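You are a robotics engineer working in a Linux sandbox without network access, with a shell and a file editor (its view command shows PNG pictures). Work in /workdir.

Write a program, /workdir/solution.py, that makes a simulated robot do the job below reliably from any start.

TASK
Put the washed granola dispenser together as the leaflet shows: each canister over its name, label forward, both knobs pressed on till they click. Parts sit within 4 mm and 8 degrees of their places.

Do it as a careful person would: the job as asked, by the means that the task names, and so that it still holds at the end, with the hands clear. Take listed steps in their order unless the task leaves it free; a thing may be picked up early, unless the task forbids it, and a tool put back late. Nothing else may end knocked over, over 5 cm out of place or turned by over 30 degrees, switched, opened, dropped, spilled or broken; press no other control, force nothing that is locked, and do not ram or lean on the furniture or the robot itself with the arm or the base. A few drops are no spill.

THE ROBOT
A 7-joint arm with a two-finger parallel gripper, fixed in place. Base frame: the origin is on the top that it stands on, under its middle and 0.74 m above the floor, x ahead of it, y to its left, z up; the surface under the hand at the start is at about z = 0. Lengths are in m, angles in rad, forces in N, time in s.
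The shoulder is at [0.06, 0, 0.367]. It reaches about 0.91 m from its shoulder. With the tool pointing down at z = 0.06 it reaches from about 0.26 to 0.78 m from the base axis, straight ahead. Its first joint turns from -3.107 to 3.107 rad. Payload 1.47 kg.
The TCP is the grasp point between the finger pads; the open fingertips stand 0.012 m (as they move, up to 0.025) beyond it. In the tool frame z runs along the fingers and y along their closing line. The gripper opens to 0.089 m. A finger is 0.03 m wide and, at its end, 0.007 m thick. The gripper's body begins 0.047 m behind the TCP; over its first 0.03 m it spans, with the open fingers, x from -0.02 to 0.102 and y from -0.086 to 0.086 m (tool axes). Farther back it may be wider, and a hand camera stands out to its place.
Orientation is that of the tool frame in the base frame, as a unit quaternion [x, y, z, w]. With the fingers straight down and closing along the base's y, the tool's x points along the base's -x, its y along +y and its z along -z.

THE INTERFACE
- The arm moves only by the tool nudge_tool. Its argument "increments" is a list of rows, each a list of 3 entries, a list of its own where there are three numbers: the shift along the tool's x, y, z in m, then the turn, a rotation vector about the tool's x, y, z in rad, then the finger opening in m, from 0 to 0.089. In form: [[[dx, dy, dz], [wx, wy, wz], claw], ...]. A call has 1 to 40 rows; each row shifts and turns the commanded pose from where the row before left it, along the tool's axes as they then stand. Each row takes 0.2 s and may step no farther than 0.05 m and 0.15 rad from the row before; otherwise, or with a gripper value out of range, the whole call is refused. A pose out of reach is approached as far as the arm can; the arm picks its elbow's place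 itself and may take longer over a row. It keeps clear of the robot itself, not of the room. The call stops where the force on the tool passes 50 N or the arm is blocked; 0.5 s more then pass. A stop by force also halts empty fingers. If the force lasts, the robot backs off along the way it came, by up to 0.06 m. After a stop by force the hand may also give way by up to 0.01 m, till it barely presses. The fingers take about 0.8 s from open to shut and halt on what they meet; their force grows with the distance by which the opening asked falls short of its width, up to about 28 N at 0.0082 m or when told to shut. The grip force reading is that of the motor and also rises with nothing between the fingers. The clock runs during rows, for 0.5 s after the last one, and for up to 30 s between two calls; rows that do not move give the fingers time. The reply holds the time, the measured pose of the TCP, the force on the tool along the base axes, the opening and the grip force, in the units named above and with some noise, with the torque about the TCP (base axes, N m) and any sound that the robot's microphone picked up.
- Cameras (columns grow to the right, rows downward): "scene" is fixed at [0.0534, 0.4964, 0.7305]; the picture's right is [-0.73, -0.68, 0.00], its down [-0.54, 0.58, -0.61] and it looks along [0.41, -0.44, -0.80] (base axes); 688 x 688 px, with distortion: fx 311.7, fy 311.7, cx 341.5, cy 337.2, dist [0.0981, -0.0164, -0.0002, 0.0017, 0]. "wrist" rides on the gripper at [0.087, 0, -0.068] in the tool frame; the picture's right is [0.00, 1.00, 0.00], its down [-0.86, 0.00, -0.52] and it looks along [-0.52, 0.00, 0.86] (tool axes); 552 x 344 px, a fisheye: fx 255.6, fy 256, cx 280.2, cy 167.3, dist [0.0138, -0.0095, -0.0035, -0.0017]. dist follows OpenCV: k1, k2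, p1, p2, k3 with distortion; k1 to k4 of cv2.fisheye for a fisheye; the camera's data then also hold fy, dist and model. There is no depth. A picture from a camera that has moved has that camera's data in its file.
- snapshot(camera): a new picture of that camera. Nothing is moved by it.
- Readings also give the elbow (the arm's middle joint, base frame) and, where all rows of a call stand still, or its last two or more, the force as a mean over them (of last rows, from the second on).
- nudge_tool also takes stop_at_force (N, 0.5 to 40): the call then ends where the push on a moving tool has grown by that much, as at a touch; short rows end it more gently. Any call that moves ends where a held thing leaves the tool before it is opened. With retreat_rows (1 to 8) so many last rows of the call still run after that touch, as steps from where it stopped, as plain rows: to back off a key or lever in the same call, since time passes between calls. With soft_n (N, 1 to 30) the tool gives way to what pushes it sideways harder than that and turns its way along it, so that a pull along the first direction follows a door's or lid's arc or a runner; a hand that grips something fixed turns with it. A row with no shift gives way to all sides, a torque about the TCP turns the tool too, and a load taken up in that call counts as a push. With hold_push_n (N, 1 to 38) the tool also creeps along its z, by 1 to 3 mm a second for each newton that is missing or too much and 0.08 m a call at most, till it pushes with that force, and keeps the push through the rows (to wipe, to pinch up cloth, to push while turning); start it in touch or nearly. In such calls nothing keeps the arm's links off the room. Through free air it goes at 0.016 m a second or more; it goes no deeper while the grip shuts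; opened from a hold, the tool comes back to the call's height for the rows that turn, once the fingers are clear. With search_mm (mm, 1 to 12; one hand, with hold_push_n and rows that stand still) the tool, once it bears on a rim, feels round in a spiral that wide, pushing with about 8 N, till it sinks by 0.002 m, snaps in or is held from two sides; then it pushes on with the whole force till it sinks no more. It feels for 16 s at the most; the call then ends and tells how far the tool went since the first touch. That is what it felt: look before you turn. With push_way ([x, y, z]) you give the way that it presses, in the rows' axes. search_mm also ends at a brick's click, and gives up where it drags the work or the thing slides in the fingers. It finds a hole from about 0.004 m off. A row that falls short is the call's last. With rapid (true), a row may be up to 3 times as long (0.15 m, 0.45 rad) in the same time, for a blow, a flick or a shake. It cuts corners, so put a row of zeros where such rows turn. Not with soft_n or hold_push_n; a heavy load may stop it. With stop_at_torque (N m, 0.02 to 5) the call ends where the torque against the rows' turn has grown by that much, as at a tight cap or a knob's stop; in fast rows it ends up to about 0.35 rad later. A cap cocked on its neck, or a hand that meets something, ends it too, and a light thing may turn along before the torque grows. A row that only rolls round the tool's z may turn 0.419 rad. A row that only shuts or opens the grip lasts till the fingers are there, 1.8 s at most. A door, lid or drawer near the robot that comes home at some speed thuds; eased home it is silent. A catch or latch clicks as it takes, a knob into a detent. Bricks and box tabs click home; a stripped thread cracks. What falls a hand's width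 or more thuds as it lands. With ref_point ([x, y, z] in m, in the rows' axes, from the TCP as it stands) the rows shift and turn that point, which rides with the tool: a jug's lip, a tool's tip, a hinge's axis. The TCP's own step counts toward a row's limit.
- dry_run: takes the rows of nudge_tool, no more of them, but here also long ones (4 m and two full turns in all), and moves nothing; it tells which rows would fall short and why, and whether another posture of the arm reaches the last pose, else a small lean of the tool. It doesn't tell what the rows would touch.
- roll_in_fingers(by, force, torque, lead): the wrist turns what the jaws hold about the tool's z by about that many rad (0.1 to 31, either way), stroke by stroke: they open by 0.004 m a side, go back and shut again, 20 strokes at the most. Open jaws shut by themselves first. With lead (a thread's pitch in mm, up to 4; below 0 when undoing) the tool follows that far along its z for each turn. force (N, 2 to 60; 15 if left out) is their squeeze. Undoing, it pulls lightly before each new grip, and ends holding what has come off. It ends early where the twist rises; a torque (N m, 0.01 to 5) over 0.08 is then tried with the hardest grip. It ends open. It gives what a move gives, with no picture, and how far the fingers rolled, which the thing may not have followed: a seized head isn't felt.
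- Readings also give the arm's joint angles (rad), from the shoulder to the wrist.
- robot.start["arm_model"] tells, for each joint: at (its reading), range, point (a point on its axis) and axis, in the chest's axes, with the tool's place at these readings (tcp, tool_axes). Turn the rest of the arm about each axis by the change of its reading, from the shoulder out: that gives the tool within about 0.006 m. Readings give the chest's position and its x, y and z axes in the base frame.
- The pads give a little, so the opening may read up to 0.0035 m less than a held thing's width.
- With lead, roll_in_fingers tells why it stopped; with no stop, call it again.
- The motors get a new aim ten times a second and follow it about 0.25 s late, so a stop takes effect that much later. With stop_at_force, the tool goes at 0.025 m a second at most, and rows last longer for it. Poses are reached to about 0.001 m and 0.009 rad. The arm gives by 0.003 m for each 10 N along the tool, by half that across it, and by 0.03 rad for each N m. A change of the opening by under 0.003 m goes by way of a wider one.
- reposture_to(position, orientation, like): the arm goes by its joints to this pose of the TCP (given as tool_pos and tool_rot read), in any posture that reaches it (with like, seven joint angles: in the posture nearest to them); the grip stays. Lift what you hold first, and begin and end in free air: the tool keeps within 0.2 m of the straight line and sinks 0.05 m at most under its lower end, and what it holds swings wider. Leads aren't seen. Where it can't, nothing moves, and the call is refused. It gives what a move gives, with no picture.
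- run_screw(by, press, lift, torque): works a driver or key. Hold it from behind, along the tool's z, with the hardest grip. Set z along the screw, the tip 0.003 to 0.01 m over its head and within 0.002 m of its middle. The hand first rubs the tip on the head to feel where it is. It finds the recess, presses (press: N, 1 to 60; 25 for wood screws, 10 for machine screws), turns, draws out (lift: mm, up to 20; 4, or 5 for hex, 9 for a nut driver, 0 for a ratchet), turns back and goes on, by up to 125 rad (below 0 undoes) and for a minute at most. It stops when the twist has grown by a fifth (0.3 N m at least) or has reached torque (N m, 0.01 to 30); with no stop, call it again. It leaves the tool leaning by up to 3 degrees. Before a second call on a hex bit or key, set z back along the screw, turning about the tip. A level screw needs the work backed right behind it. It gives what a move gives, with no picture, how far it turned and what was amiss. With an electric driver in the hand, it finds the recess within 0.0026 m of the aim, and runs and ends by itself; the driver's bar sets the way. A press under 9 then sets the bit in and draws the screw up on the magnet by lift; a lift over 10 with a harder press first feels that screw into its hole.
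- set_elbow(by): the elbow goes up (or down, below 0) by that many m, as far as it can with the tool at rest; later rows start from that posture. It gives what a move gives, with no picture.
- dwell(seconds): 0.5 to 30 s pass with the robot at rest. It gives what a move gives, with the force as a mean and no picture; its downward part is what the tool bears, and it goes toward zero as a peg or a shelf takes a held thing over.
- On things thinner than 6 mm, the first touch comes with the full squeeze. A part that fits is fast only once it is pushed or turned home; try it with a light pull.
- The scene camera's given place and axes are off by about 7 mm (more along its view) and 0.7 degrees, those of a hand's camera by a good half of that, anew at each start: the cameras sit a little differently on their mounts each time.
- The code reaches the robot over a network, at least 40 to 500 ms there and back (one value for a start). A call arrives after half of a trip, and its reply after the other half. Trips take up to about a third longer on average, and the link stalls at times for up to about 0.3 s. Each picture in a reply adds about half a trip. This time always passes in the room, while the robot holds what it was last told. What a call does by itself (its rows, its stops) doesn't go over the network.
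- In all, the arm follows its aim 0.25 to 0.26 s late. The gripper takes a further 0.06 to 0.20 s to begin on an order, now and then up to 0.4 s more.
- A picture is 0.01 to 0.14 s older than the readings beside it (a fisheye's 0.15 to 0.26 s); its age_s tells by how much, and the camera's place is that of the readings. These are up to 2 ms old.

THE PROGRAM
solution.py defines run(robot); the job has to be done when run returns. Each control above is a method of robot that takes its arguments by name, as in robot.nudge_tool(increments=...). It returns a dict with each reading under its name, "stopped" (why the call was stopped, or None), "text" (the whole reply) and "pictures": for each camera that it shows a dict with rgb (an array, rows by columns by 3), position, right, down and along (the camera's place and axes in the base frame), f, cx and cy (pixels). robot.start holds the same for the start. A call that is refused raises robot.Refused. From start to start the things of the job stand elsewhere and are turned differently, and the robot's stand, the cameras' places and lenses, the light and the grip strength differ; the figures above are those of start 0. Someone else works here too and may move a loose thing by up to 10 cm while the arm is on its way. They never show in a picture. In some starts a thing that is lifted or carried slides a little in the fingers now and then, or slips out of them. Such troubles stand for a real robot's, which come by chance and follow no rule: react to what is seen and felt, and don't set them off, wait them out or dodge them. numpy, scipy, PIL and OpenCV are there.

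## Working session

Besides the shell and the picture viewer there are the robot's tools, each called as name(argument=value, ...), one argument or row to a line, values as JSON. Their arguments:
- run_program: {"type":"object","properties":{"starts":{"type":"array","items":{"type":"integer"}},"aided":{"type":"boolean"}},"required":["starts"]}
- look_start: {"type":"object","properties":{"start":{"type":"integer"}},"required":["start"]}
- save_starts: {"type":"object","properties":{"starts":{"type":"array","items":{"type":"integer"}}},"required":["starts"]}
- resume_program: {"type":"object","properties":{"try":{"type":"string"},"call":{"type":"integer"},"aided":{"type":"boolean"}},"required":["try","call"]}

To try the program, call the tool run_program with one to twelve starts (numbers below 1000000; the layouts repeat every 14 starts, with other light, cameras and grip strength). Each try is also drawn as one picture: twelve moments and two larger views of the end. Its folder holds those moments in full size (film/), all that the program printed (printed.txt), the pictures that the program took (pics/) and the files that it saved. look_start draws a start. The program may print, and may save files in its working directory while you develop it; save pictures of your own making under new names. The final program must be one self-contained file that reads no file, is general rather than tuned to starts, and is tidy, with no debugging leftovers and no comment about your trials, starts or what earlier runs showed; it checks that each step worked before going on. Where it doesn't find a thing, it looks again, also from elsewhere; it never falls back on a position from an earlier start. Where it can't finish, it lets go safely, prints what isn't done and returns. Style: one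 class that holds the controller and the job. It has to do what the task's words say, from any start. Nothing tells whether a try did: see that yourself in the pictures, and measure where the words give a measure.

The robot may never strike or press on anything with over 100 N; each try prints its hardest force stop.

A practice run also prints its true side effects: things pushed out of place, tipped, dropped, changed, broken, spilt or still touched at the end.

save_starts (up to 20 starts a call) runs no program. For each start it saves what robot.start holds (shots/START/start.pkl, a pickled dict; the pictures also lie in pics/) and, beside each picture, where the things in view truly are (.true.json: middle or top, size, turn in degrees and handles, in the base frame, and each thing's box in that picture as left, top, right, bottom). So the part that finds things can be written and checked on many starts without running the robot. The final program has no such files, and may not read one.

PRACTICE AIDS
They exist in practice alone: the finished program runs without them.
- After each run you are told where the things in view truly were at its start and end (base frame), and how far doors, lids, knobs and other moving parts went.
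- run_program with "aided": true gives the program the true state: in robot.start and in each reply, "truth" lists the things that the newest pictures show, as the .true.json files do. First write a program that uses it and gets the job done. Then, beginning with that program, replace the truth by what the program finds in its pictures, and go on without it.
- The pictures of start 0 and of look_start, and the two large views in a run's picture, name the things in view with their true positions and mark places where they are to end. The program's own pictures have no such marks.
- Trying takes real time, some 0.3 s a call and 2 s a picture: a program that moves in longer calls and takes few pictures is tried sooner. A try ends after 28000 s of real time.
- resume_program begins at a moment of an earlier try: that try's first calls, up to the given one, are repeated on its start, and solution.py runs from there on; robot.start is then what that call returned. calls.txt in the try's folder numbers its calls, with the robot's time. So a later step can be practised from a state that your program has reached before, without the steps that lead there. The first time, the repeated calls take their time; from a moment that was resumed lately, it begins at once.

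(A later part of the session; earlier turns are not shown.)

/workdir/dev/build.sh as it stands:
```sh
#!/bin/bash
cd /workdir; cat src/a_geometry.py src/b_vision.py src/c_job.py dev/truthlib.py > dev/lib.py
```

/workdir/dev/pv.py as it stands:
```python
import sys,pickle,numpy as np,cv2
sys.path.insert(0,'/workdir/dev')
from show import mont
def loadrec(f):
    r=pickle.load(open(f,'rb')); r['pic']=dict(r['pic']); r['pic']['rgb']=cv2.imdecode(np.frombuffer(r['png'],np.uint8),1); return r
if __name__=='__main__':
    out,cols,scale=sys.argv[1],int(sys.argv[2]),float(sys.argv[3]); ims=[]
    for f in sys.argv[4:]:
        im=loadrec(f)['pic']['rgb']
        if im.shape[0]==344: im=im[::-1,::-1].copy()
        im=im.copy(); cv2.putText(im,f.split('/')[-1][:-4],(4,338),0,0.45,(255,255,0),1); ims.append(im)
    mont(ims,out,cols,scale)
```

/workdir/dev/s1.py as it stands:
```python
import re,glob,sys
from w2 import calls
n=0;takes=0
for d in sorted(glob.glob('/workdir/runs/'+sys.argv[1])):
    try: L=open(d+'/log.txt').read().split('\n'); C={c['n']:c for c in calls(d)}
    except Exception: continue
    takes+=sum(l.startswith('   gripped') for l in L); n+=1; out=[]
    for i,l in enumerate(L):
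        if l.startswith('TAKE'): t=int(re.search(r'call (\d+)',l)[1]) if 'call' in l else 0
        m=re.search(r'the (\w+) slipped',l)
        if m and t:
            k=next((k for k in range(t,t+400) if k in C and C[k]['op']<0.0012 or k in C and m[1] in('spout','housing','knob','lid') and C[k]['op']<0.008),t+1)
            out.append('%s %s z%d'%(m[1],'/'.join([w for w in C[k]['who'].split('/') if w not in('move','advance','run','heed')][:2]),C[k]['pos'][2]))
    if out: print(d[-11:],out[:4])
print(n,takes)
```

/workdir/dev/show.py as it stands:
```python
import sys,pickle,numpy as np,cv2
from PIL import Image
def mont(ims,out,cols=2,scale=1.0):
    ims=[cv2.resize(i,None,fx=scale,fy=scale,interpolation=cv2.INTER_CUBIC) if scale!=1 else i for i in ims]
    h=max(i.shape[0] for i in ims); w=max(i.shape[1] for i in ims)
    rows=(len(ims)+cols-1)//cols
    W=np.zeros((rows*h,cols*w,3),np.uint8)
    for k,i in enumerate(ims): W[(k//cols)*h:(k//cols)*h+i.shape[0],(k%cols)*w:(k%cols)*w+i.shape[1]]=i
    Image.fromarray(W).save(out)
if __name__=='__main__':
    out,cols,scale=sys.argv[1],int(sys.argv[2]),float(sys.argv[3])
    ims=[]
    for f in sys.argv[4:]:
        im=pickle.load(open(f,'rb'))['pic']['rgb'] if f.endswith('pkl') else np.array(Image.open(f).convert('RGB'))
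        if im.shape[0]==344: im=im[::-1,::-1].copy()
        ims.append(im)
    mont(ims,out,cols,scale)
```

```bash
cd /workdir && cat src/b_vision.py | sed -n 300,570p; cat dev/h5.py; cat dev/u7.py; cat dev/st.py; cat dev/mk.sh; cat dev/f.sh
```

```text
    """How far along each normal the likeliest edge lies, in pixels, and its weight."""
    steps = np.arange(-reach - 2.5, reach + 2.6, 0.25)
    profile = 0
    for side in (-1, 0, 1):
        grid = pixels[:, None] + steps[:, None] * normals[:, None] + side * (normals[:, None, ::-1] * (1, -1))
        profile = profile + cv2.remap(view.rgb, grid.astype(np.float32), None, cv2.INTER_CUBIC) / 3
    slope = 4 * np.sqrt((gaussian_filter1d(profile, 2.5, axis=1, order=1) ** 2).mean(axis=2))
    weight = contrast_weight(slope / (profile.mean(axis=2) + 20))
    crest = (slope > np.roll(slope, 1, axis=1)) & (slope >= np.roll(slope, -1, axis=1)) & (np.abs(steps) <= reach)
    best = np.clip((crest * weight * np.exp(-(steps / reach) ** 2)).argmax(axis=1), 1, len(steps) - 2)
    each = np.arange(len(best))
    before, top, after = (slope[each, best + k] for k in (-1, 0, 1))
    fraction = np.clip(0.5 * (before - after) / np.minimum(before - 2 * top + after, -1e-9), -0.5, 0.5)
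    return steps[best] + 0.25 * fraction, weight[each, best] * crest[each, best]


def freedom(axes, shifts, turns, pivot):
    """Likely small motions, as twists: shifts along and turns about the columns of `axes` through a pivot."""
    axes = np.asarray(axes)[:3, :3].T
    return np.vstack([np.hstack([np.reshape(shifts, (-1, 1)) * axes, np.zeros((3, 3))]),
                      np.reshape(turns, (-1, 1)) * np.hstack([np.cross(pivot, axes), axes])])


CAMERA_PLAY = freedom(np.eye(3), [0.005] * 3, [0.008] * 3, np.zeros(3))


def twisted(twists):
    """The motions (4 x 4) of twists."""
    generators = generators_of(twists)
    motion = term = np.eye(4)
    for k in range(1, 10):
        term = term @ generators / k
        motion = motion + term
    return motion


def refine(views, things, freedoms, others=(), camera_freedom=None, reaches=(3, 2.5, 2, 1.5, 1.5)):
    """Moves things within their freedoms till their edges meet those in the pictures.

    Each thing gets its new pose, a score from 0 to 1 and the number of its edge points that
    were in sight. With `camera_freedom` the camera's seat is fitted too, and its change returned."""
    bases = [*freedoms, np.zeros((6, 6)) if camera_freedom is None else camera_freedom]
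    starts, cameras = [thing.pose for thing in things], [view.camera for view in views]
    amounts = np.zeros((len(bases), 6))
    for turn, reach in enumerate(reaches):
        if turn in (0, 2):
            chosen = [[visible_edges(view, thing.kind, thing.pose, [t for t in (*things, *others) if t is not thing])
                       for view in views] for thing in things]
        rows, offsets, weights = [np.zeros((0, amounts.size))], [[]], [[]]
        for k, thing in enumerate(things):
            model, evidence = MODELS[thing.kind], 0
            for view, indices in zip(views, chosen[k]):
                if len(indices) < 4:
                    continue
                points = transform(thing.pose, model.points[indices])
                pixels = project(view, points)[0]
                slopes = np.stack([project(view, points + 1e-5 * axis)[0] - pixels for axis in np.eye(3)], 2) / 1e-5
                along = (slopes @ (model.tangents[indices] @ thing.pose[:3, :3].T)[..., None])[..., 0]
                normals = unit(along[:, ::-1] * (1, -1))
                offset, weight = nearest_edges(view, pixels, normals, reach)
                pull = (normals[:, None] @ slopes)[:, 0]
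                row = np.zeros((len(indices), len(bases), 6))
                row[:, k] = np.hstack([pull, np.cross(points, pull)]) @ bases[k].T
                pull, points = pull @ view.camera[:3, :3], transform(inverse(view.camera), points)
                row[:, -1] = -np.hstack([pull, np.cross(points, pull)]) @ bases[-1].T
                rows.append(row.reshape(len(row), -1))
                offsets.append(offset)
                weights.append(weight)
                evidence += (weight * np.exp(-0.5 * offset ** 2)).sum()
            thing.seen = sum(len(indices) for indices in chosen[k])
            thing.score = evidence / (thing.seen + 10)
        rows, offsets, weights = np.concatenate(rows), np.concatenate(offsets), np.concatenate(weights)
        step = np.zeros(amounts.size)
        for _ in range(4):
            trust = weights / (1 + ((offsets - rows @ step) / (0.3 * reach)) ** 2)
            step = np.linalg.solve(rows.T * trust @ rows + np.eye(amounts.size),
                                   rows.T @ (trust * offsets) - amounts.ravel())
        amounts += step.reshape(amounts.shape)
        motions = [twisted(amount @ basis) for amount, basis in zip(amounts, bases)]
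        for thing, start, motion in zip(things, starts, motions):
            thing.pose = motion @ start
        for view, camera in zip(views, cameras):
            view.camera = camera @ motions[-1]
    return twisted(amounts[-1] @ bases[-1])


def colours_at(views, points, others):
    """Mean log colour (red, green, blue) at points, over the pictures that show them, near ones first."""
    total, weight = np.zeros(3), 1e-9
    for view in views:
        seen = points[in_sight(view, points, others)]
        if len(seen):
            pixels = project(view, seen)[0]
            column, row = np.rint(pixels).astype(int).T
            area = cv2.contourArea(cv2.convexHull(pixels.astype(np.float32)))
            total, weight = total + area * np.log(view.rgb[row, column] + 10).mean(axis=0), weight + area
    return total / weight


def tint(views, thing, others):
    """How clearly, from 0 to 1, a thing shows the colours that it should."""
    name, points = MODELS[thing.kind].colour or (None, disc(0, 0))
    red, green, blue = colours_at(views, transform(thing.pose, points * MM), others)
    if name == "dark":
        around = transform(pose(thing.pose[:3, 3] * (1, 1, 0)), disc(1.9 * size_of(thing.kind) / MM, 0) * MM)
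        clear = min((colours_at(views, around, others)[1] - green - 0.3) / 0.4, 1)
    else:
        clear = {"red": (red - green - 0.2) / 0.3, "label": (green - blue) / 0.2, None: 1}[name]
    if thing.kind == "knob":
        cap, socket = (colours_at(views, transform(thing.pose, disc(8, z) * MM), [thing, *others])[1] for z in (22.2, 0.5))
        clear *= np.clip(0.5 + ((cap or green + 0.3) - (socket or green + 0.3)) / 0.5, 0, 1)
    return float(np.clip(clear, 0, 1))


def colour_credit(views, thing, others):
    return 0.5 + 0.5 * tint(views, thing, others)


def sift(views, kind, places, stages, sight=None, order=None):
    """Sifts poses by their edges in stages of (edge points used, poses kept), and gives the best first.

    `sight` tells for each picture which of the poses it shows, `order` which edge points to use."""
    places, kept, first = np.asarray(places, np.float32), np.arange(len(places)), 0
    evidence, shown = np.zeros(len(places)), np.zeros(len(places))
    for count, keep in stages:
        for k, view in enumerate(views):
            chosen = (MODELS[kind].order if order is None else order[k])[first:count]
            batch = kept if sight is None else kept[sight[k][kept]]
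            for part in np.array_split(batch, len(batch) * len(chosen) // 16000 + 1):
                found, tried = edge_scores(view, kind, places[part], chosen)
                evidence[part] += found
                shown[part] += tried
        kept, first = kept[np.argsort(-evidence[kept] / (shown[kept] + 0.25 * count + 1e-3))[:keep]], count
    return kept


def new_thing(kind, place):
    return SimpleNamespace(kind=kind, pose=place, score=0.0, seen=0, moves=0)


def size_of(kind):
    return np.linalg.norm(MODELS[kind].points - middle_of(kind), axis=1).mean()


def on_table(place, shift=0.004, turn=0.08, lift=0.0, tilt=0.0):
    return freedom(np.eye(3), (shift, shift, lift), (tilt, tilt, turn), place[:3, 3])


def likeness(thing):
    """About 1 for a thing that is there, under 0.6 for one that is not."""
    return thing.score / USUAL_SCORE[thing.kind]


def fit_near(views, kind, starts, steps, counts, play, others, tries=1):
    """The best fit from a grid of poses round each start: `counts` times each twist of `steps`, both ways.

    The likeliest few poses are refined within the freedom `play`."""
    amounts = np.array(list(product(*[range(-count, count + 1) for count in counts])))
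    amounts = amounts[np.argsort(np.abs(amounts).sum(axis=1), kind="stable")]
    motions, shuffle, fits = twisted(amounts @ steps), np.random.default_rng(0).permutation, []
    for start in starts:
        order = [shuffle(visible_edges(view, kind, start, others)) for view in views]
        ranked = sift(views, kind, motions @ start, ((50, len(motions) // 8 + 20), (400, 300)), order=order)
        for _ in range(tries):
            if len(ranked):
                fits.append(new_thing(kind, motions[ranked[0]] @ start))
                refine(views, fits[-1:], [play], others, reaches=(3, 2.5, 2, 1.5, 1.5) if play.any() else ())
                ranked = ranked[np.abs(amounts[ranked] - amounts[ranked[0]]).max(axis=1) > 2]
    return max(fits, key=likeness)


def rolls_of(kind, place):
    """The poses in which a part may be when its axis is at a pose: a wheel's vanes may stand at any turn."""
    return [place @ pose(turn=Y * np.radians(roll)) for roll in ((0, -12, 12, -24, 24) if kind == "wheel" else (0,))]


def look_alikes(kind):
    """The turns of a thing, in its own frame, that hardly change its outline."""
    if kind == "knob":
        return [np.eye(4), pose(2 * middle_of(kind), Y * np.pi)]
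    return spins(LOOK_ALIKE.get(kind, 1))[:LOOK_ALIKE.get(kind, 1) // SYMMETRY[kind] or 1]


def best_look_alike(views, kind, place, play, others):
    """Refines a thing in each of the turns in which it looks nearly the same, and gives the best."""
    variants = [new_thing(kind, place @ turn) for turn in look_alikes(kind)]
    for thing in variants:
        refine(views, [thing], [play], others, reaches=(2.5, 2, 1.5))
        thing.score *= colour_credit(views, thing, others)
    return max(variants, key=likeness)


def fit_on_table(views, kind, place, step, others):
    """Fits a thing that lies on the table from a rough pose."""
    loose = 0.0 if abs(place[2, 2]) > 0.999 else 1.0
    play = on_table(place, lift=0.001 * loose, tilt=0.03 * loose)
    rough = fit_near(views, kind, [place], on_table(place, step / 3, step / 3 / size_of(kind)),
                     (3, 3, 0, 0, 0, 0 if kind == "knob" and not loose else 3), 0 * play, others)
    return best_look_alike(views, kind, rough.pose, play, others)


def fit_leaning(views, thing, others):
    """The fit of a fallen thing, or a clearly better one in which it leans on something."""
    kind, middle = thing.kind, transform(thing.pose, middle_of(thing.kind))
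    near = sorted(views, key=lambda view: -len(visible_edges(view, kind, thing.pose, others))
                  / np.linalg.norm(view.camera[:3, 3] - middle))[:3]
    step, play = size_of(kind) / 16, freedom(np.eye(3), [0.003] * 3, [0.06] * 3, middle)
    rough = fit_near(near, kind, [shifted(thing.pose, Z * 2 * step)], freedom(np.eye(3), [step] * 3, [0.08] * 3, middle),
                     (4, 4, 2, 5, 5, 2), play, others, tries=3)
    leaning = best_look_alike(views, kind, rough.pose, play, others)
    return leaning if likeness(leaning) > max(likeness(thing) + 0.12, 0.75) else thing


def find(views, kind, cells, step, others, rests=None, yaws=None, tries=4):
    """The likeliest things of a kind that lie over the given table points, best first."""
    radius, turns = size_of(kind), []
    for rest in rests or RESTS[kind][:1]:
        low, high = yaws or (0, 2 * np.pi / (SYMMETRY[kind] if abs(rest[2, 2]) > 0.999 else 1))
        count = int((high - low) * radius / (1.3 * step)) + 1
        turns += [pose(turn=Z * yaw) @ rest for yaw in np.linspace(low, high, count, endpoint=False)]
    sight = np.array([in_sight(view, cells + Z * (0.015 + middle_of(kind)[2]), others) for view in views])
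    cells, sight, left = cells[sight.any(axis=0)], sight[:, sight.any(axis=0)], [np.zeros((0, 4, 4))]
    for turn in turns if len(cells) else ():
        places = shifted(np.tile(turn.astype(np.float32), (len(cells), 1, 1)), cells)
        left.append(places[sift(views, kind, places, ((20, len(cells) // 12 + 50), (80, 60)), sight)])
    left, found = np.concatenate(left).astype(float), []
    middles = left[:, :3, :3] @ middle_of(kind) + left[:, :3, 3]
    order = sift(views, kind, left, ((400, len(left)),), [in_sight(view, middles + Z * 0.015, others) for view in views])
    while len(order) and len(found) < tries:
        found.append(fit_on_table(views, kind, left[order[0]], step, others))
        apart = np.linalg.norm(middles[order] - middles[order[0]], axis=1) > max(0.6 * radius, 0.015)
        order = order[apart | (left[order, :3, 2] @ left[order[0], :3, 2] < 0.5)]
    return sorted(found, key=lambda thing: -thing.score)


def calibrate(views, stand, others):
    """Fits the stand and the camera's true seat on the hand to the pictures, and gives that seat's error."""
    corners, sightings = box_points(HULLS["stand"][:3], 1), []
    for view in views:
        seen = fit_near([view], "stand", [stand.pose], on_table(stand.pose, 0.0025, 0.015, lift=0.005),
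                        (6, 6, 3, 0, 0, 2), on_table(stand.pose, lift=0.004, tilt=0.01), others)
        if seen.score > 0.5 and seen.seen > 400:
            sightings.append((view.camera, transform(inverse(view.camera) @ seen.pose, corners)))

    def gaps(amounts):
        error, place = twisted(amounts[:6] @ CAMERA_PLAY), twisted(amounts[6:] @ on_table(stand.pose)) @ stand.pose
        misses = [transform(camera @ error, points) - transform(place, corners) for camera, points in sightings]
        return np.concatenate([np.ravel(misses) / 0.004, amounts])

    best = least_squares(gaps, np.zeros(12), loss="soft_l1").x
    stand.pose = twisted(best[6:] @ on_table(stand.pose)) @ stand.pose
    for view in views:
        view.camera = view.camera @ twisted(best[:6] @ CAMERA_PLAY)
    refine(views, [stand], [on_table(stand.pose)], others, CAMERA_PLAY, reaches=(3, 3, 2.5, 2, 1.5, 1.5))
    return inverse(views[0].given) @ views[0].camera


def redness(views, points, others):
    red, green, _ = colours_at(views, points, others)
    return red - green


def table_grid(place, half_x, half_y, step):
    """Points on the table round a pose."""
    xs, ys = (np.arange(-half, half + step / 2, step) for half in (half_x, half_y))
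    grid = np.stack(np.meshgrid(xs, ys, [0.0]), axis=-1).reshape(-1, 3)
    return transform(pose(place[:3, 3] * (1, 1, 0), Z * yaw_of(place)), grid)


# ======================================================= dev harness
import pickle,sys,time,traceback,builtins
LOG=open('log.txt','a',buffering=1)
def log(*a): builtins.print(*[np.round(x,3) if isinstance(x,(np.ndarray,float,np.floating)) else x for x in a],file=LOG)
np.set_printoptions(suppress=True,linewidth=200)
KIND={'black spout':'spout','wheel housing':'housing','paddle wheel':'wheel','ribbed knob':'knob','granola canister':'canister','muesli canister':'canister','canister lid':'lid','dispenser stand':'stand','leaflet':'leaflet'}
CENTRE=dict(spout=[0,0,.019],housing=[0,0,.025],wheel=[0,-.01,0],knob=[0,0,.0105],canister=[0,0,.0675],lid=[0,0,.0155],stand=[0,0,.08],leaflet=[0,.0965,.133])
def print(*a):
    log('PRINT',*a)
    if not a[0].startswith('Setback'): builtins.print(*a)
CAP=1500
CHAOS=dict(spout=.1,housing=.2,wheel=.1,knob=.1,canister=.6,lid=.3)
class Proxy:
    def __init__(s,r): s.r=r; s.start=r.start; s.Refused=r.Refused; s.n=0; s.truth=r.start.get('truth') or []; s.calls=open('calls2.txt','a',buffering=1)
    def __getattr__(s,name):
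        def call(**k):
            s.n+=1
            if s.n>CAP: raise KeyError('call cap')
            try: r=getattr(s.r,name)(**k)
            except s.Refused as e: log('   REFUSED',s.n,name,str(e)[:200]); raise
            if name=='snapshot': s.truth=r.get('truth') or []
            else:
                ex=[l[:90] for l in r['text'].split('\n') if not re.match(r'(t|tool_pos|tool_rot|force|ft_torque|opening|grasp_force|joint angles|elbow|joints allow.*|stopped in.*|chest.*):',l)]
                fr=sys._getframe(1); who=[]
                while fr and len(who)<5:
                    if fr.f_code.co_name not in ('<genexpr>','<listcomp>','send','wrapper'): who.append(fr.f_code.co_name)
                    fr=fr.f_back
                line=[s.n,name,len(k.get('increments',[])),k.get('stop_at_force'),'/'.join(who),'t',r['t'],r['tool_pos'],'F',r['force'],'op',r['opening'],r['grasp_force'],r['stopped'],ex]
                builtins.print(*line,r['joint angles'],file=s.calls)
                if r['stopped'] or 'heard' in r['text']: log('   STOP',*[str(x)[:110] for x in line])
            return r
        return call
class Dev(Assembler):
    n=0
    def __init__(s,robot): super().__init__(Proxy(robot)); s.seen_truth={}; s.dropped=Counter(); s.dice=np.random.default_rng(int(robot.start['pictures']['wrist']['rgb'].sum()))
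    def dump(s):
        th=[dict(kind=t.kind,pose=t.pose,moves=t.moves,redness=getattr(t,'redness',0),fit=[k for k,v in s.fitted.items() if v is t],held=t is s.held,
                 **({'in_hand':t.in_hand,'as_gripped':t.in_hand,'site':[i for i,x in enumerate(GRIP_SITES[t.kind]) if x is t.site][0]} if t is s.held else {})) for t in s.things]
        return dict(things=th,table=s.table and s.table.pose,mount_error=s.mount_error,red_side=s.red_side,opening=s.opening,unexplored=s.unexplored_height,reading={k:v for k,v in s.reading.items() if k not in('pictures','truth')})
    def look(s):
        s.heed(s.robot.dwell(seconds=0.5))
        pic=s.robot.snapshot(camera='wrist')['pictures']['wrist']
        fr=sys._getframe(1); who=[]
        while fr and len(who)<2:
            if fr.f_code.co_name not in ('<listcomp>','look_at','<lambda>') and (not who or who[-1]!=fr.f_code.co_name): who.append(fr.f_code.co_name)
            fr=fr.f_back
        s.tag='p%03d_%s'%(s.n,who[0]); s.n+=1
        rec=dict(pic={k:v for k,v in pic.items() if k!='rgb'},png=cv2.imencode('.png',pic['rgb'])[1].tobytes(),tool=s.tool,opening=s.reading['opening'],truth=s.robot.truth,tag=who,state=s.dump(),joints=s.joints,call=s.robot.n)
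        pickle.dump(rec,open(s.tag+'.pkl','wb'))
        for t in s.robot.truth: s.seen_truth[t['name'],tuple(np.round(t['centre'],2))]=t
        return make_view(pic,s.tool,s.reading['opening'],s.mount_error)
    def err(s,kind,P,frame=None,truth=None):
        c=transform(P,CENTRE[kind]); T=[t for t in truth or s.robot.truth if KIND.get(t['name'])==kind]
        if not T: return 'no truth'
        t=min(T,key=lambda t:np.linalg.norm(t['centre']-c)); d=1000*(c-t['centre'])
        if frame is not None: d=d@frame[:3,:3]
        m=360/SYMMETRY[kind]; dy=(np.degrees(yaw_of(P))-t['yaw']+m/2)%m-m/2
        return 'err %s yaw %.1f tilt %.0f/%s'%(np.round(d,1),dy,np.degrees(np.arccos(np.clip(P[2,2],-1,1))),t['tilt'])
    def report(s):
        for t in s.things: log('  ',t.kind,t.pose[:3,3],'like',likeness(t),t.seen,s.err(t.kind,t.pose,truth=list(s.seen_truth.values())),round(getattr(t,'redness',0),2))
    def survey(s):
        t0=time.process_time(); super().survey()
        log('SURVEY t',s.reading['t'],'cpu',time.process_time()-t0,'pics',s.n,'mount',1000*s.mount_error[:3,3],1000*turn_of(s.mount_error),'red',s.red_side,'missing',s.missing())
        log('  table',transform(inverse(s.stand.pose),s.table.pose[:3,3]),np.degrees(yaw_of(inverse(s.stand.pose)@s.table.pose)),likeness(s.table)); s.report()
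    def search(s):
        t0=time.process_time(); s.seen_truth={}; log('SEARCH',s.missing(),s.lost_at); super().search(); log('  searched cpu',time.process_time()-t0,'missing',s.missing()); s.report()
    def follow_part(s,t):
        r=super().follow_part(t); log('  ',s.tag,'follow',t.kind,r is not None and 1000*np.linalg.norm(transform(r,t.pose[:3,3])-t.pose[:3,3]),s.err(t.kind,t.pose),'like',*s.last); return r
    def follow_stand(s,v):
        b=s.stand.pose; super().follow_stand(v)
        if b is not s.stand.pose: log('  ',s.tag,'STAND MOVED',1000*(s.stand.pose-b)[:3,3],s.err('stand',s.stand.pose))
    def fits_in_hand(s,views):
        r=super().fits_in_hand(views); T=views[0].tool if len(views)==1 else s.tool; B=T@inverse(views[0].tool)
        log('  ',s.tag,'hand',len(views),*['%s %.2f %s'%(n,likeness(f),s.err(f.kind,B@f.pose,T).split(' yaw')[0]) for n,f in zip(('steady','slid'),r)],'shift',np.round(1000*(inverse(T)@B@r[1].pose-s.held.in_hand)[:3,3],1),'turn',np.round(np.degrees(gap_between(r[0].pose,r[1].pose)[1]),1)); return r
    def fit_on_stand(s,t,side,views):
        r=super().fit_on_stand(t,side,views); d,a=misfit(t.kind,r.pose,s.seat(t.kind,side))
        log('  ',s.tag,'seated',t.kind,d<0.004 and a<0.1 and likeness(r)>0.8,'misfit',1000*d,np.degrees(a),s.err(t.kind,r.pose,s.stand.pose),'like',likeness(r),len(views)); return r
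    def take(s,t,plan):
        log('TAKE',t.kind,t.pose[:3,3],'cost',plan.cost,'lean',int(np.degrees(np.arccos(min(1,-plan.empty.path[0][2,2])))),'t',s.reading['t'],'call',s.robot.n,'cpu',int(time.process_time())); super().take(t,plan); log('   gripped',s.reading['opening'])
    def put_down(s): log('PUT',s.held.kind); super().put_down()
    def insert(s,side):
        kind=s.held.kind
        if CHAOS.get(kind) and s.dropped[kind]<CHAOS.get('most',1) and s.dice.random()<CHAOS[kind]:
            s.dropped[kind]+=1; plan=s.plan_fit(kind,side,s.held.in_hand,s.held.site); route=s.route_to(plan.joints); u=s.dice.uniform(-0.25,1.15)
            if u<0: s.move(shifted(s.tool,-Z*s.dice.uniform(0,0.06)),0.004,touch=4)
            else:
                k=min(u,0.9999)*(len(route)-1); i=int(k); q=route[i]+(k-i)*(route[i+1]-route[i]); s.travel(route[:i+1]+[q],forward(s.arm,q)[0][0])
            log('PRINT CHAOS',kind,round(u,2),round(s.tool[2,3],2))
            s.robot.nudge_tool(increments=[[[0,0,0],[0,0,0],s.held.site.width+s.dice.choice([0.002,0.008])]]*4); s.grip(0)
        return super().insert(side)
    def press_home(s,kind,goal,way):
        r=super().press_home(kind,goal,way); log('   press',kind,r,'left',1000*(s.tool-goal)[:3,3]@way,'clicked',s.clicked); return r
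    def route_to(s,g):
        t0=time.process_time(); r=super().route_to(g)
        if time.process_time()-t0>3 or r is None: log('   route',r and len(r),time.process_time()-t0)
        return r
    def advance(s):
        log('ADV',s.robot.n)
        pickle.dump(s.dump(),open('s%04d.pkl'%s.robot.n,'wb')); s.last=()
        return super().advance()
_refine=refine; RECENT=[]
def refine(views,things,*a,**k):
    r=_refine(views,things,*a,**k); k.get('reaches',1) and RECENT.append(things[0]); return r
Dev.last=property(lambda s:[[(round(float(likeness(t)),2),t.seen) for t in RECENT[:4]],RECENT.clear() or ''],lambda s,v:RECENT.clear())
_look=Dev.look
Dev.look=lambda s:(RECENT.clear(),_look(s))[1]
def run(robot):
    d=Dev(robot)
    try: d.run()
    except Exception: log(traceback.format_exc()); builtins.print(traceback.format_exc()[-400:])
    log('END t',d.reading['t'],'cpu',time.process_time(),'pics',d.n,'calls',d.robot.n)
from st import *
from t9 import parts
A=restore(sys.argv[1]); h=min([t for t in A.loose() if t.kind==sys.argv[2]],key=lambda t:np.linalg.norm(t.pose[:3,3]-np.array(list(map(float,sys.argv[3:5]))+[0])))
print(h.pose,[(t.kind,t.pose[:3,3]) for t in A.things if t is not h and room_between(t,h)<0.1]); t0=time.time(); p=A.plan_move(h); print('move',p and p.cost,time.time()-t0)
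for n,site in enumerate(GRIP_SITES[h.kind]):
    T=np.array([P@g for P in h.pose@np.array(spins(SYMMETRY[h.kind])) for g,c in grasps_at(site,[level_under(P)])])
    if not len(T): continue
    q,ok=solve_joints(A.arm,T); o=parts(A,q,T,site.width+SLACK,h); M=np.array(list(o.values())); names=list(o)
    for j in np.argsort(-np.where(ok,M.min(0),-1+M.min(0)))[:2]:
        print(' site',n,ok[j],'z',T[j,:3,2],'x',T[j,:3,0],q[j],[(names[a],int(1000*M[a,j])) for a in np.argsort(M[:,j])[:3]])
from vt import *
from kin import Fake
def restore(f,cls=Assembler,start=0):
    S=pickle.load(open(f,'rb')); S=S.get('state',S)
    import re; n=int(re.search(r'start(\d+)',f).group(1))
    R=Fake(pickle.load(open(f'/workdir/shots/{n%14}/start.pkl','rb'))); A=cls(R); A.reading=S['reading']; R.q=A.joints; R.T=A.tool; R.op=A.opening=S['opening']
    A.mount_error=S['mount_error']; A.red_side=S['red_side']; A.unexplored_height=S['unexplored']; A.table=new_thing('table',S['table']) if S['table'] is not None else None
    for t in S['things']:
        n=new_thing(t['kind'],t['pose']); n.moves=t['moves']; n.redness=t['redness']; A.things.append(n)
        for k in t['fit']: A.fitted[k]=n
        if t['held']: A.held=n; n.in_hand=t['in_hand']; n.as_gripped=t["as_gripped"]; n.site=GRIP_SITES[n.kind][t['site']]; R.w=n.site.width
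        if n.kind=='stand': A.stand=n
    return A
def at(d,n,cls=Assembler):
    f=glob.glob(f'/workdir/runs/{d}/p{n:03d}_*.pkl')[0]; A=restore(f,cls); return A,rview(f,A.mount_error)
#!/bin/bash
cd /workdir; bash dev/build.sh
if [ "$1" = final ]; then cat src/a_geometry.py src/b_vision.py src/c_job.py > solution.py; else cat src/a_geometry.py src/b_vision.py src/c_job.py dev/h5.py > solution.py; fi
python -c "import solution" && echo built
f () 
{ 
    awk -v a="call $2 " '$0~a&&/^TAKE/{p=1;next} p&&/^TAKE/{exit} p' runs/$1/log.txt | sed -E 's/nudge_tool //; s#move/press_home/press_home/insert/advance#PH#; s#move/feel_way/[a-z/_]*#FW#; s/stopped in row/row/; s/: the force on the tool changed by as much as was asked.*//' | cut -c1-150 | head -${3:-40}
}
```

```bash
cd /workdir && ls runs | tail -12; grep -n "PRINT\|^SEARCH\|^ADV\|canister \[" runs/019_start34/log.txt | tail -40 | cut -c1-200; echo; grep -n "PRINT\|^SEARCH\|^ADV\|canister \[" runs/019_start39/log.txt | tail -50 | cut -c1-200; cat dev/t9.py | head -30
```

```text
017_start20
017_start23
017_start24
017_start25
017_start32
018_start20
019_start30
019_start33
019_start34
019_start37
019_start39
019_start41
182:TAKE canister [0.174 0.394 0.   ] cost 0.667 lean 0 t 1116.4 call 548 cpu 267
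186:PRINT CHAOS canister 0.64 0.37
188:PRINT Setback: the canister slipped out of the fingers.
189:ADV 568
190:SEARCH ['canister'] [array([0.2366, 0.2964, 0.    ])]
204:   canister [0.424 0.315 0.164] like 1.169 2909 err [-0.7  0.4  0.2] yaw 0.1 tilt 0/0 -0.38
205:   canister [ 0.12  -0.33   0.135] like 0.647 1045 err [-126.3 -622.6   12.8] yaw 5.6 tilt 180/69 0.38
206:TAKE canister [ 0.12  -0.33   0.135] cost 3.127 lean 83 t 1191.8 call 591 cpu 369
208:PRINT Setback: the canister is not where it was.
209:ADV 599
210:SEARCH ['canister'] [array([ 0.11971583, -0.32958674,  0.        ])]
224:   canister [0.424 0.315 0.164] like 1.169 2909 err [-0.7  0.4  0.2] yaw 0.1 tilt 0/0 -0.38
227:PRINT Setback: no canister is seen in its place.
228:ADV 679
229:SEARCH ['canister'] [array([0.32279753, 0.21159422, 0.        ])]
243:   canister [0.424 0.315 0.164] like 1.169 2909 err [-0.7  0.4  0.2] yaw 0.1 tilt 0/0 -0.38
244:   canister [0.206 0.343 0.031] like 0.902 4044 err [0.3 1.4 0.3] yaw -0.1 tilt 69/69 0.22
245:PRINT Setback: the canister is out of reach.
246:ADV 741
247:SEARCH ['canister'] [array([0.20606561, 0.34305491, 0.        ])]
261:   canister [0.424 0.315 0.164] like 1.169 2909 err [-0.7  0.4  0.2] yaw 0.1 tilt 0/0 -0.38
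262:   canister [ 0.022 -0.39   0.021] like 0.783 1271 err [-189.7 -638.9    4. ] yaw 93.9 tilt 56/69 0.38
263:TAKE canister [ 0.022 -0.39   0.021] cost 1.126 lean 55 t 1608.7 call 764 cpu 957
265:PRINT Setback: the canister is not where it was.
266:ADV 772
267:SEARCH ['canister'] [array([ 0.02206399, -0.39016719,  0.        ])]
281:   canister [0.424 0.315 0.164] like 1.169 2909 err [-0.7  0.4  0.2] yaw 0.1 tilt 0/0 -0.38
282:   canister [0.341 0.712 0.052] like 0.746 657 err [ 29.1 434.   -2.2] yaw -105.4 tilt 89/69 0.16
283:PRINT Setback: the canister is out of reach.
284:ADV 838
285:SEARCH ['canister'] [array([0.34084658, 0.71189603, 0.        ])]
299:   canister [0.424 0.315 0.164] like 1.169 2909 err [-0.7  0.4  0.2] yaw 0.1 tilt 0/0 -0.38
300:   canister [ 0.03  -0.378  0.052] like 0.671 1336 err [-169.4 -622.2   -5.2] yaw -173.5 tilt 92/69 0.38
301:TAKE canister [ 0.03  -0.378  0.052] cost 2.989 lean 51 t 1847.8 call 864 cpu 1273
303:PRINT Setback: the canister is not where it was.
304:ADV 872
305:SEARCH ['canister'] [array([ 0.03009277, -0.3781303 ,  0.        ])]
319:   canister [0.424 0.315 0.164] like 1.169 2909 err [-0.7  0.4  0.2] yaw 0.1 tilt 0/0 -0.38
322:PRINT Setback: no canister is seen in its place.
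323:PRINT Not done: left canister, left lid, right lid.

59:ADV 193
70:ADV 227
73:ADV 232
88:ADV 277
91:ADV 282
102:ADV 315
105:ADV 321
114:ADV 350
117:ADV 356
118:TAKE canister [0.659 0.154 0.   ] cost 0.667 lean 0 t 780.0 call 356 cpu 184
126:ADV 385
128:ADV 390
129:TAKE canister [0.184 0.367 0.   ] cost 0.668 lean 0 t 858.5 call 390 cpu 195
132:PRINT Setback: the canister is not where it was.
133:ADV 403
134:TAKE canister [0.251 0.343 0.   ] cost 0.668 lean 0 t 892.6 call 403 cpu 199
138:PRINT CHAOS canister 0.29 0.29
140:PRINT Setback: the canister slipped out of the fingers.
141:ADV 422
142:SEARCH ['canister'] [array([0.2272, 0.3913, 0.    ])]
156:   canister [0.472 0.172 0.165] like 1.182 2785 err [-0.6  1.   1.2] yaw -0.0 tilt 0/0 -0.43
157:   canister [0.18  0.438 0.052] like 0.84 2353 err [-0.5  0.9  1. ] yaw -0.1 tilt 89/90 0.38
158:PRINT Setback: the canister is out of reach.
159:ADV 445
160:SEARCH ['canister'] [array([0.18009142, 0.43777708, 0.        ])]
174:   canister [0.472 0.172 0.165] like 1.182 2785 err [-0.6  1.   1.2] yaw -0.0 tilt 0/0 -0.43
175:   canister [-0.272 -0.022  0.14 ] like 0.806 320 err [-392.  -525.9   27.6] yaw 1.5 tilt 153/90 0.28
176:TAKE canister [-0.272 -0.022  0.14 ] cost 2.997 lean 68 t 1029.3 call 469 cpu 407
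178:PRINT Setback: the canister is not where it was.
179:ADV 479
180:SEARCH ['canister'] [array([-0.27209062, -0.02196425,  0.        ])]
194:   canister [0.472 0.172 0.165] like 1.182 2785 err [-0.6  1.   1.2] yaw -0.0 tilt 0/0 -0.43
195:   canister [0.096 0.602 0.053] like 0.766 2528 err [-22.6  44.7   1.2] yaw -179.4 tilt 90/90 0.38
196:PRINT Setback: the canister is out of reach.
197:ADV 551
198:SEARCH ['canister'] [array([0.09605752, 0.60154718, 0.        ])]
212:   canister [0.472 0.172 0.165] like 1.182 2785 err [-0.6  1.   1.2] yaw -0.0 tilt 0/0 -0.43
213:   canister [0.18  0.437 0.053] like 0.899 2105 err [-0.3  0.8  0.6] yaw -0.5 tilt 90/90 0.38
214:PRINT Setback: the canister is out of reach.
215:ADV 577
216:SEARCH ['canister'] [array([0.1797944 , 0.43737787, 0.        ])]
230:   canister [0.472 0.172 0.165] like 1.182 2785 err [-0.6  1.   1.2] yaw -0.0 tilt 0/0 -0.43
231:   canister [-0.154  0.062  0.052] like 0.856 234 err [-370.4 -448.    -1. ] yaw 171.3 tilt 91/90 0.16
232:PRINT Setback: the canister is out of reach.
233:ADV 602
234:SEARCH ['canister'] [array([-0.1540978 ,  0.06172098,  0.        ])]
249:   canister [0.472 0.172 0.165] like 1.182 2785 err [-0.6  1.   1.2] yaw -0.0 tilt 0/0 -0.43
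250:   canister [-0.118 -0.115  0.067] like 0.874 240 err [-323.3 -573.4   17.6] yaw -142.2 tilt 88/90 0.35
251:PRINT Setback: the canister is out of reach.
252:PRINT Not done: left canister, left lid, right lid.
from kin import *
def parts(A,q,T,opening,thing):
    c,r=arm_spheres(A.arm,q); out={}
    for nm,P,m in (('arm',c,r+0.008),('palm',transform_each(T,box_points(palm_boxes(opening),0.025)),0.006),('fing',transform_each(T,box_points(finger_boxes(opening),0.015)),0.001)):
        out[nm+'-col']=(np.maximum(np.linalg.norm(P[...,:2]-A.arm.points[0,:2],axis=-1)-0.07,P[...,2]-0.44)-m).min(1)
        out[nm+'-tab']=(P[...,2]-m+(0.02 if nm=='fing' else 0)).min(1)
        out[nm+'-ped']=(distance_to_boxes(P,np.eye(4),PEDESTAL)-m).min(1)
        for k,t in enumerate(A.things):
            if not(nm=='fing' and t is thing): out[nm+'-'+t.kind+str(k)]=(distance_to_boxes(P,t.pose,HULLS[t.kind])-m).min(1)
    return out
if __name__=='__main__':
 for i,near in ((6,(0.14,0.245,0)),(11,(0.163,0.077,0))):
    R=Fake(pickle.load(open(f'../shots/{i}/start.pkl','rb'))); k=K(R); k.truth=layout(i); k.survey(); h=min(k.things,key=lambda t:np.linalg.norm(t.pose[:3,3]-near))
    print(i,'load room',distance_to_boxes(transform(h.pose,HULL_POINTS[h.kind]),np.eye(4),PEDESTAL).min())
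    for n,site in enumerate(GRIP_SITES[h.kind]):
        T=np.array([P@g for P in h.pose@np.array(spins(SYMMETRY[h.kind])) for g,c in grasps_at(site,[level_under(P)])])
        q,ok=solve_joints(k.arm,T); o=parts(k,q,T,site.width+SLACK,h); M=np.array(list(o.values())); names=list(o)
        for j in np.argsort(-np.where(ok,M.min(0),-1))[:3]:
            print(' site',n,ok[j],'z',T[j,:3,2],'x',T[j,:3,0],q[j],[(names[a],int(1000*M[a,j])) for a in np.argsort(M[:,j])[:3]])
```

```bash
cd /workdir/dev && bash build.sh; ls ../runs/019_start34/s07* ../runs/019_start39/s04*; python s1.py '01[4-9]*' 2>&1 | tail -12; ls ../runs/019_start34/p* | tail -80 | head -60 | xargs -n1 basename | tr '\n' ' '
```

```text
../runs/019_start34/s0741.pkl
../runs/019_start34/s0772.pkl
../runs/019_start39/s0403.pkl
../runs/019_start39/s0422.pkl
../runs/019_start39/s0445.pkl
../runs/019_start39/s0479.pkl
016_start20 ['spout travel/insert z223', 'knob travel/insert z158']
016_start25 ['wheel travel/insert z248']
016_start32 ['knob grip/take z269']
017_start20 ['wheel leave_by/take z136']
017_start32 ['knob leave_by/take z137', 'canister leave_by/take z191']
019_start30 ['wheel grip/insert z138', 'lid leave_by/take z108', 'lid grip/insert z139']
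019_start33 ['canister grip/insert z345']
019_start34 ['canister grip/insert z370']
019_start37 ['lid grip/insert z295', 'lid travel/insert z460']
019_start39 ['canister grip/insert z288']
019_start41 ['lid grip/insert z413']
34 371
824_wrist.json 824_wrist.png 831_wrist.json 831_wrist.png 836_wrist.json 836_wrist.png 842_wrist.json 842_wrist.png 845_wrist.json 845_wrist.png 848_wrist.json 848_wrist.png 851_wrist.json 851_wrist.png 855_wrist.json 855_wrist.png 859_wrist.json 859_wrist.png 865_wrist.json 865_wrist.png 869_wrist.json 869_wrist.png 875_wrist.json 875_wrist.png 879_wrist.json 879_wrist.png 884_wrist.json 884_wrist.png 889_wrist.json 889_wrist.png 892_wrist.json 892_wrist.png 895_wrist.json 895_wrist.png 900_wrist.json 900_wrist.png 904_wrist.json 904_wrist.png 909_wrist.json 909_wrist.png 912_wrist.json 912_wrist.png 916_wrist.json 916_wrist.png 919_wrist.json 919_wrist.png 923_wrist.json 923_wrist.png 926_wrist.json 926_wrist.png 934_wrist.json 934_wrist.png 939_wrist.json 939_wrist.png 945_wrist.json 945_wrist.png 948_wrist.json 948_wrist.png 952_wrist.json 952_wrist.png 
```

```bash
cd /workdir/dev && cat x4.py; cat vt.py; cat kin.py | head -60
```

```text
from st import *
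import time
d='017_start32'
A,_=at(d,135); V=[at(d,n)[1] for n in range(135,142)]
t0=time.process_time()
ob=lib.fit_leaning
def fl(v,t,o):
    r=ob(v,t,o); print(np.round(transform(t.pose,middle_of(t.kind)),3),round(likeness(t),2),'->',np.round(transform(r.pose,middle_of(t.kind)),3),np.round(r.pose[:3,2],2),np.round(r.pose[:3,1],2),round(likeness(r),2),round(time.process_time()-t0)); return r
lib.fit_leaning=fl
A.lost_at=[np.array([0.6819,-0.0066,0])]; A.gather(V,True); print(A.missing(),[round(t.redness,2) for t in A.things if t.kind=='canister'])
t=A.things[-1]; A.reading=at(d,141)[0].reading
for name,f in (('fit',lambda:A.plan_take_and_fit(t,1)),('move',lambda:A.plan_move(t))):
    p=f(); print(name,p and (p.cost,[s is p.site for s in GRIP_SITES['canister']],p.empty.path[0][:3,2]))
import os; os.environ["OMP_NUM_THREADS"]=os.environ["OPENBLAS_NUM_THREADS"]="1"
import sys,glob,time,os
sys.path.insert(0,'/workdir/dev')
import lib
from lib import *
from pv import loadrec
from show import mont
np.set_printoptions(precision=2,suppress=True,linewidth=170)
def rview(f,err=np.eye(4)):
    r=loadrec(f); v=make_view(r['pic'],r['tool'],r['opening'],err); v.rec=r; v.name=f; return v
def draw(v,things,others=(),centre=None,size=None,out=550,gam=0.6):
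    im=(255*(v.rgb/255)**gam).astype(np.uint8)
    if centre is None: s=out/552; uv=np.array([275.5,171.5]); shape=(out,int(out*344/552))
    else: uv=project(v,np.array([centre]))[0][0]; s=out/(size/np.linalg.norm(centre-v.camera[:3,3])*255); shape=(out,out)
    M=np.array([[-s,0,shape[0]/2+s*uv[0]],[0,-s,shape[1]/2+s*uv[1]]]); im=cv2.warpAffine(im,M,shape,flags=cv2.INTER_CUBIC)
    for t in things:
        i=visible_edges(v,t.kind,t.pose,[o for o in (*things,*others) if o is not t])
        for u in project(v,transform(t.pose,lib.MODELS[t.kind].points[i]))[0]@M[:,:2].T+M[:,2]: cv2.circle(im,tuple(np.round(u*4).astype(int)),5 if centre is not None else 2,(255,0,255),-1,cv2.LINE_AA,2)
    return im
def truth_things(views):
    T={}
    for v in views:
        for t in v.rec['truth']: T[(t['name'],tuple(np.round(t['centre'],2)))]=t
    out=[]
    for t in T.values():
        n=thing_from_truth(t)
        if not any(o.kind==n.kind and np.linalg.norm(o.pose[:3,3]-n.pose[:3,3])<0.01 for o in out): out.append(n)
    return out
def flat(t,s=0.003,a=0.05): return freedom(np.eye(3),(s,s,0),(0,0,a),t.pose[:3,3])
CAMF=freedom(np.eye(3),[0.004]*3,[0.008]*3,np.zeros(3))
def survey_views(d,err=np.eye(4)): return [rview(f,err) for f in sorted(glob.glob(d+'/p00[0-7]_[os][vu]*.pkl'))]
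from vt import *
HE=pickle.load(open('he.pkl','rb'))
class Fake:
    class Refused(Exception): pass
    def __init__(s,S):
        s.start=S; s.arm=arm_from(S); s.q=np.array(S['joint angles']); s.T=pose(S['tool_pos'],Rotation.from_quat(S['tool_rot']).as_rotvec()); s.op=0.089; s.w=0; s.bad=0
    def rd(s): return {'tool_pos':s.T[:3,3],'tool_rot':Rotation.from_matrix(s.T[:3,:3]).as_quat(),'joint angles':s.q.copy(),'opening':max(s.op,s.w),'stopped':None,'text':'heard: snap'}
    def nudge_tool(s,increments,**k):
        for d,w,c in increments: s.T=s.T@pose(d,w); s.op=c
        q,ok=solve_joints(s.arm,s.T[None],s.q[None]); s.q=q[0]; s.bad+=not ok[0]
        return s.rd()
    def reposture_to(s,position,orientation,like):
        s.T=pose(position,Rotation.from_quat(orientation).as_rotvec()); s.q=solve_joints(s.arm,s.T[None],np.array([like]))[0][0]; return s.rd()
    def snapshot(s,camera): pass
    def dwell(s,seconds): return s.rd()
class K(Assembler):
    out=''
    def survey(s):
        s.things=[new_thing(t.kind,t.pose) for t in s.truth]
        for t,u in zip(s.things,s.truth): t.redness=u.colour=='orange'
        s.stand=[t for t in s.things if t.kind=='stand'][0]; s.table=new_thing('table',s.stand.pose@pose((0,0.055,0))); s.red_side=-1; s.unexplored_height=0
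        s.robot.T=shifted(s.robot.T,Z*0.1); s.heed(s.robot.nudge_tool([])); s.look_at(transform(s.stand.pose,(0,0,0.11)),0.3)
    def look(s): return SimpleNamespace(camera=s.tool@s.mount)
    def follow_part(s,t): return np.eye(4)
    def follow_stand(s,v): pass
    def has_slid(s): return False
    def add(s,t,v): s.things.append(t)
    def measure_grip(s,*a): return True
    def fit_on_stand(s,t,side,views):
        if len(views)<2: s.out+='(noview)'
        f=new_thing(t.kind,t.pose); f.score=1; return f
    def take(s,thing,plan):
        s.robot.w=plan.site.width; s.out+=' %s%s%.1f/%d'%(thing.kind[:2],'_abcdefgh'[[x is plan.site for x in GRIP_SITES[thing.kind]].index(True)].strip('_').upper(),plan.cost,np.degrees(np.arccos(min(1,-plan.empty.path[0][2,2])))); super().take(thing,plan)
    def advance(s):
        try: super().advance()
        except RuntimeError as e:
            if 'reach' in str(e): print(e); raise KeyboardInterrupt
            raise
    def put_down(s): s.out+='>put'; super().put_down()
    def route_to(s,g):
        t0=time.time(); r=super().route_to(g)
        if time.time()-t0>3 or r is None: s.out+='[rt %s %.0fs]'%(r and len(r),time.time()-t0)
        return r
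def layout(i):
    d=[d for d in sorted(HE) if int(d[-2:])%14==i][0]
    V=[SimpleNamespace(rec=pickle.load(open(f,'rb'))) for f in sorted(glob.glob(d+'/p00[0-7]_*.pkl'))]
    return truth_things(V)
if __name__=='__main__':
  for i in map(int,sys.argv[1:]):
    R=Fake(pickle.load(open(f'../shots/{i}/start.pkl','rb'))); k=K(R); k.truth=layout(i); t0=time.time()
    import io,contextlib,collections; b=io.StringIO()
    with contextlib.redirect_stdout(b):
        try: k.run()
        except KeyboardInterrupt: pass
    print(i,k.out,dict(collections.Counter(b.getvalue().strip().split('\n'))),'bad',R.bad,'%.0fs'%(time.time()-t0),flush=True)
```

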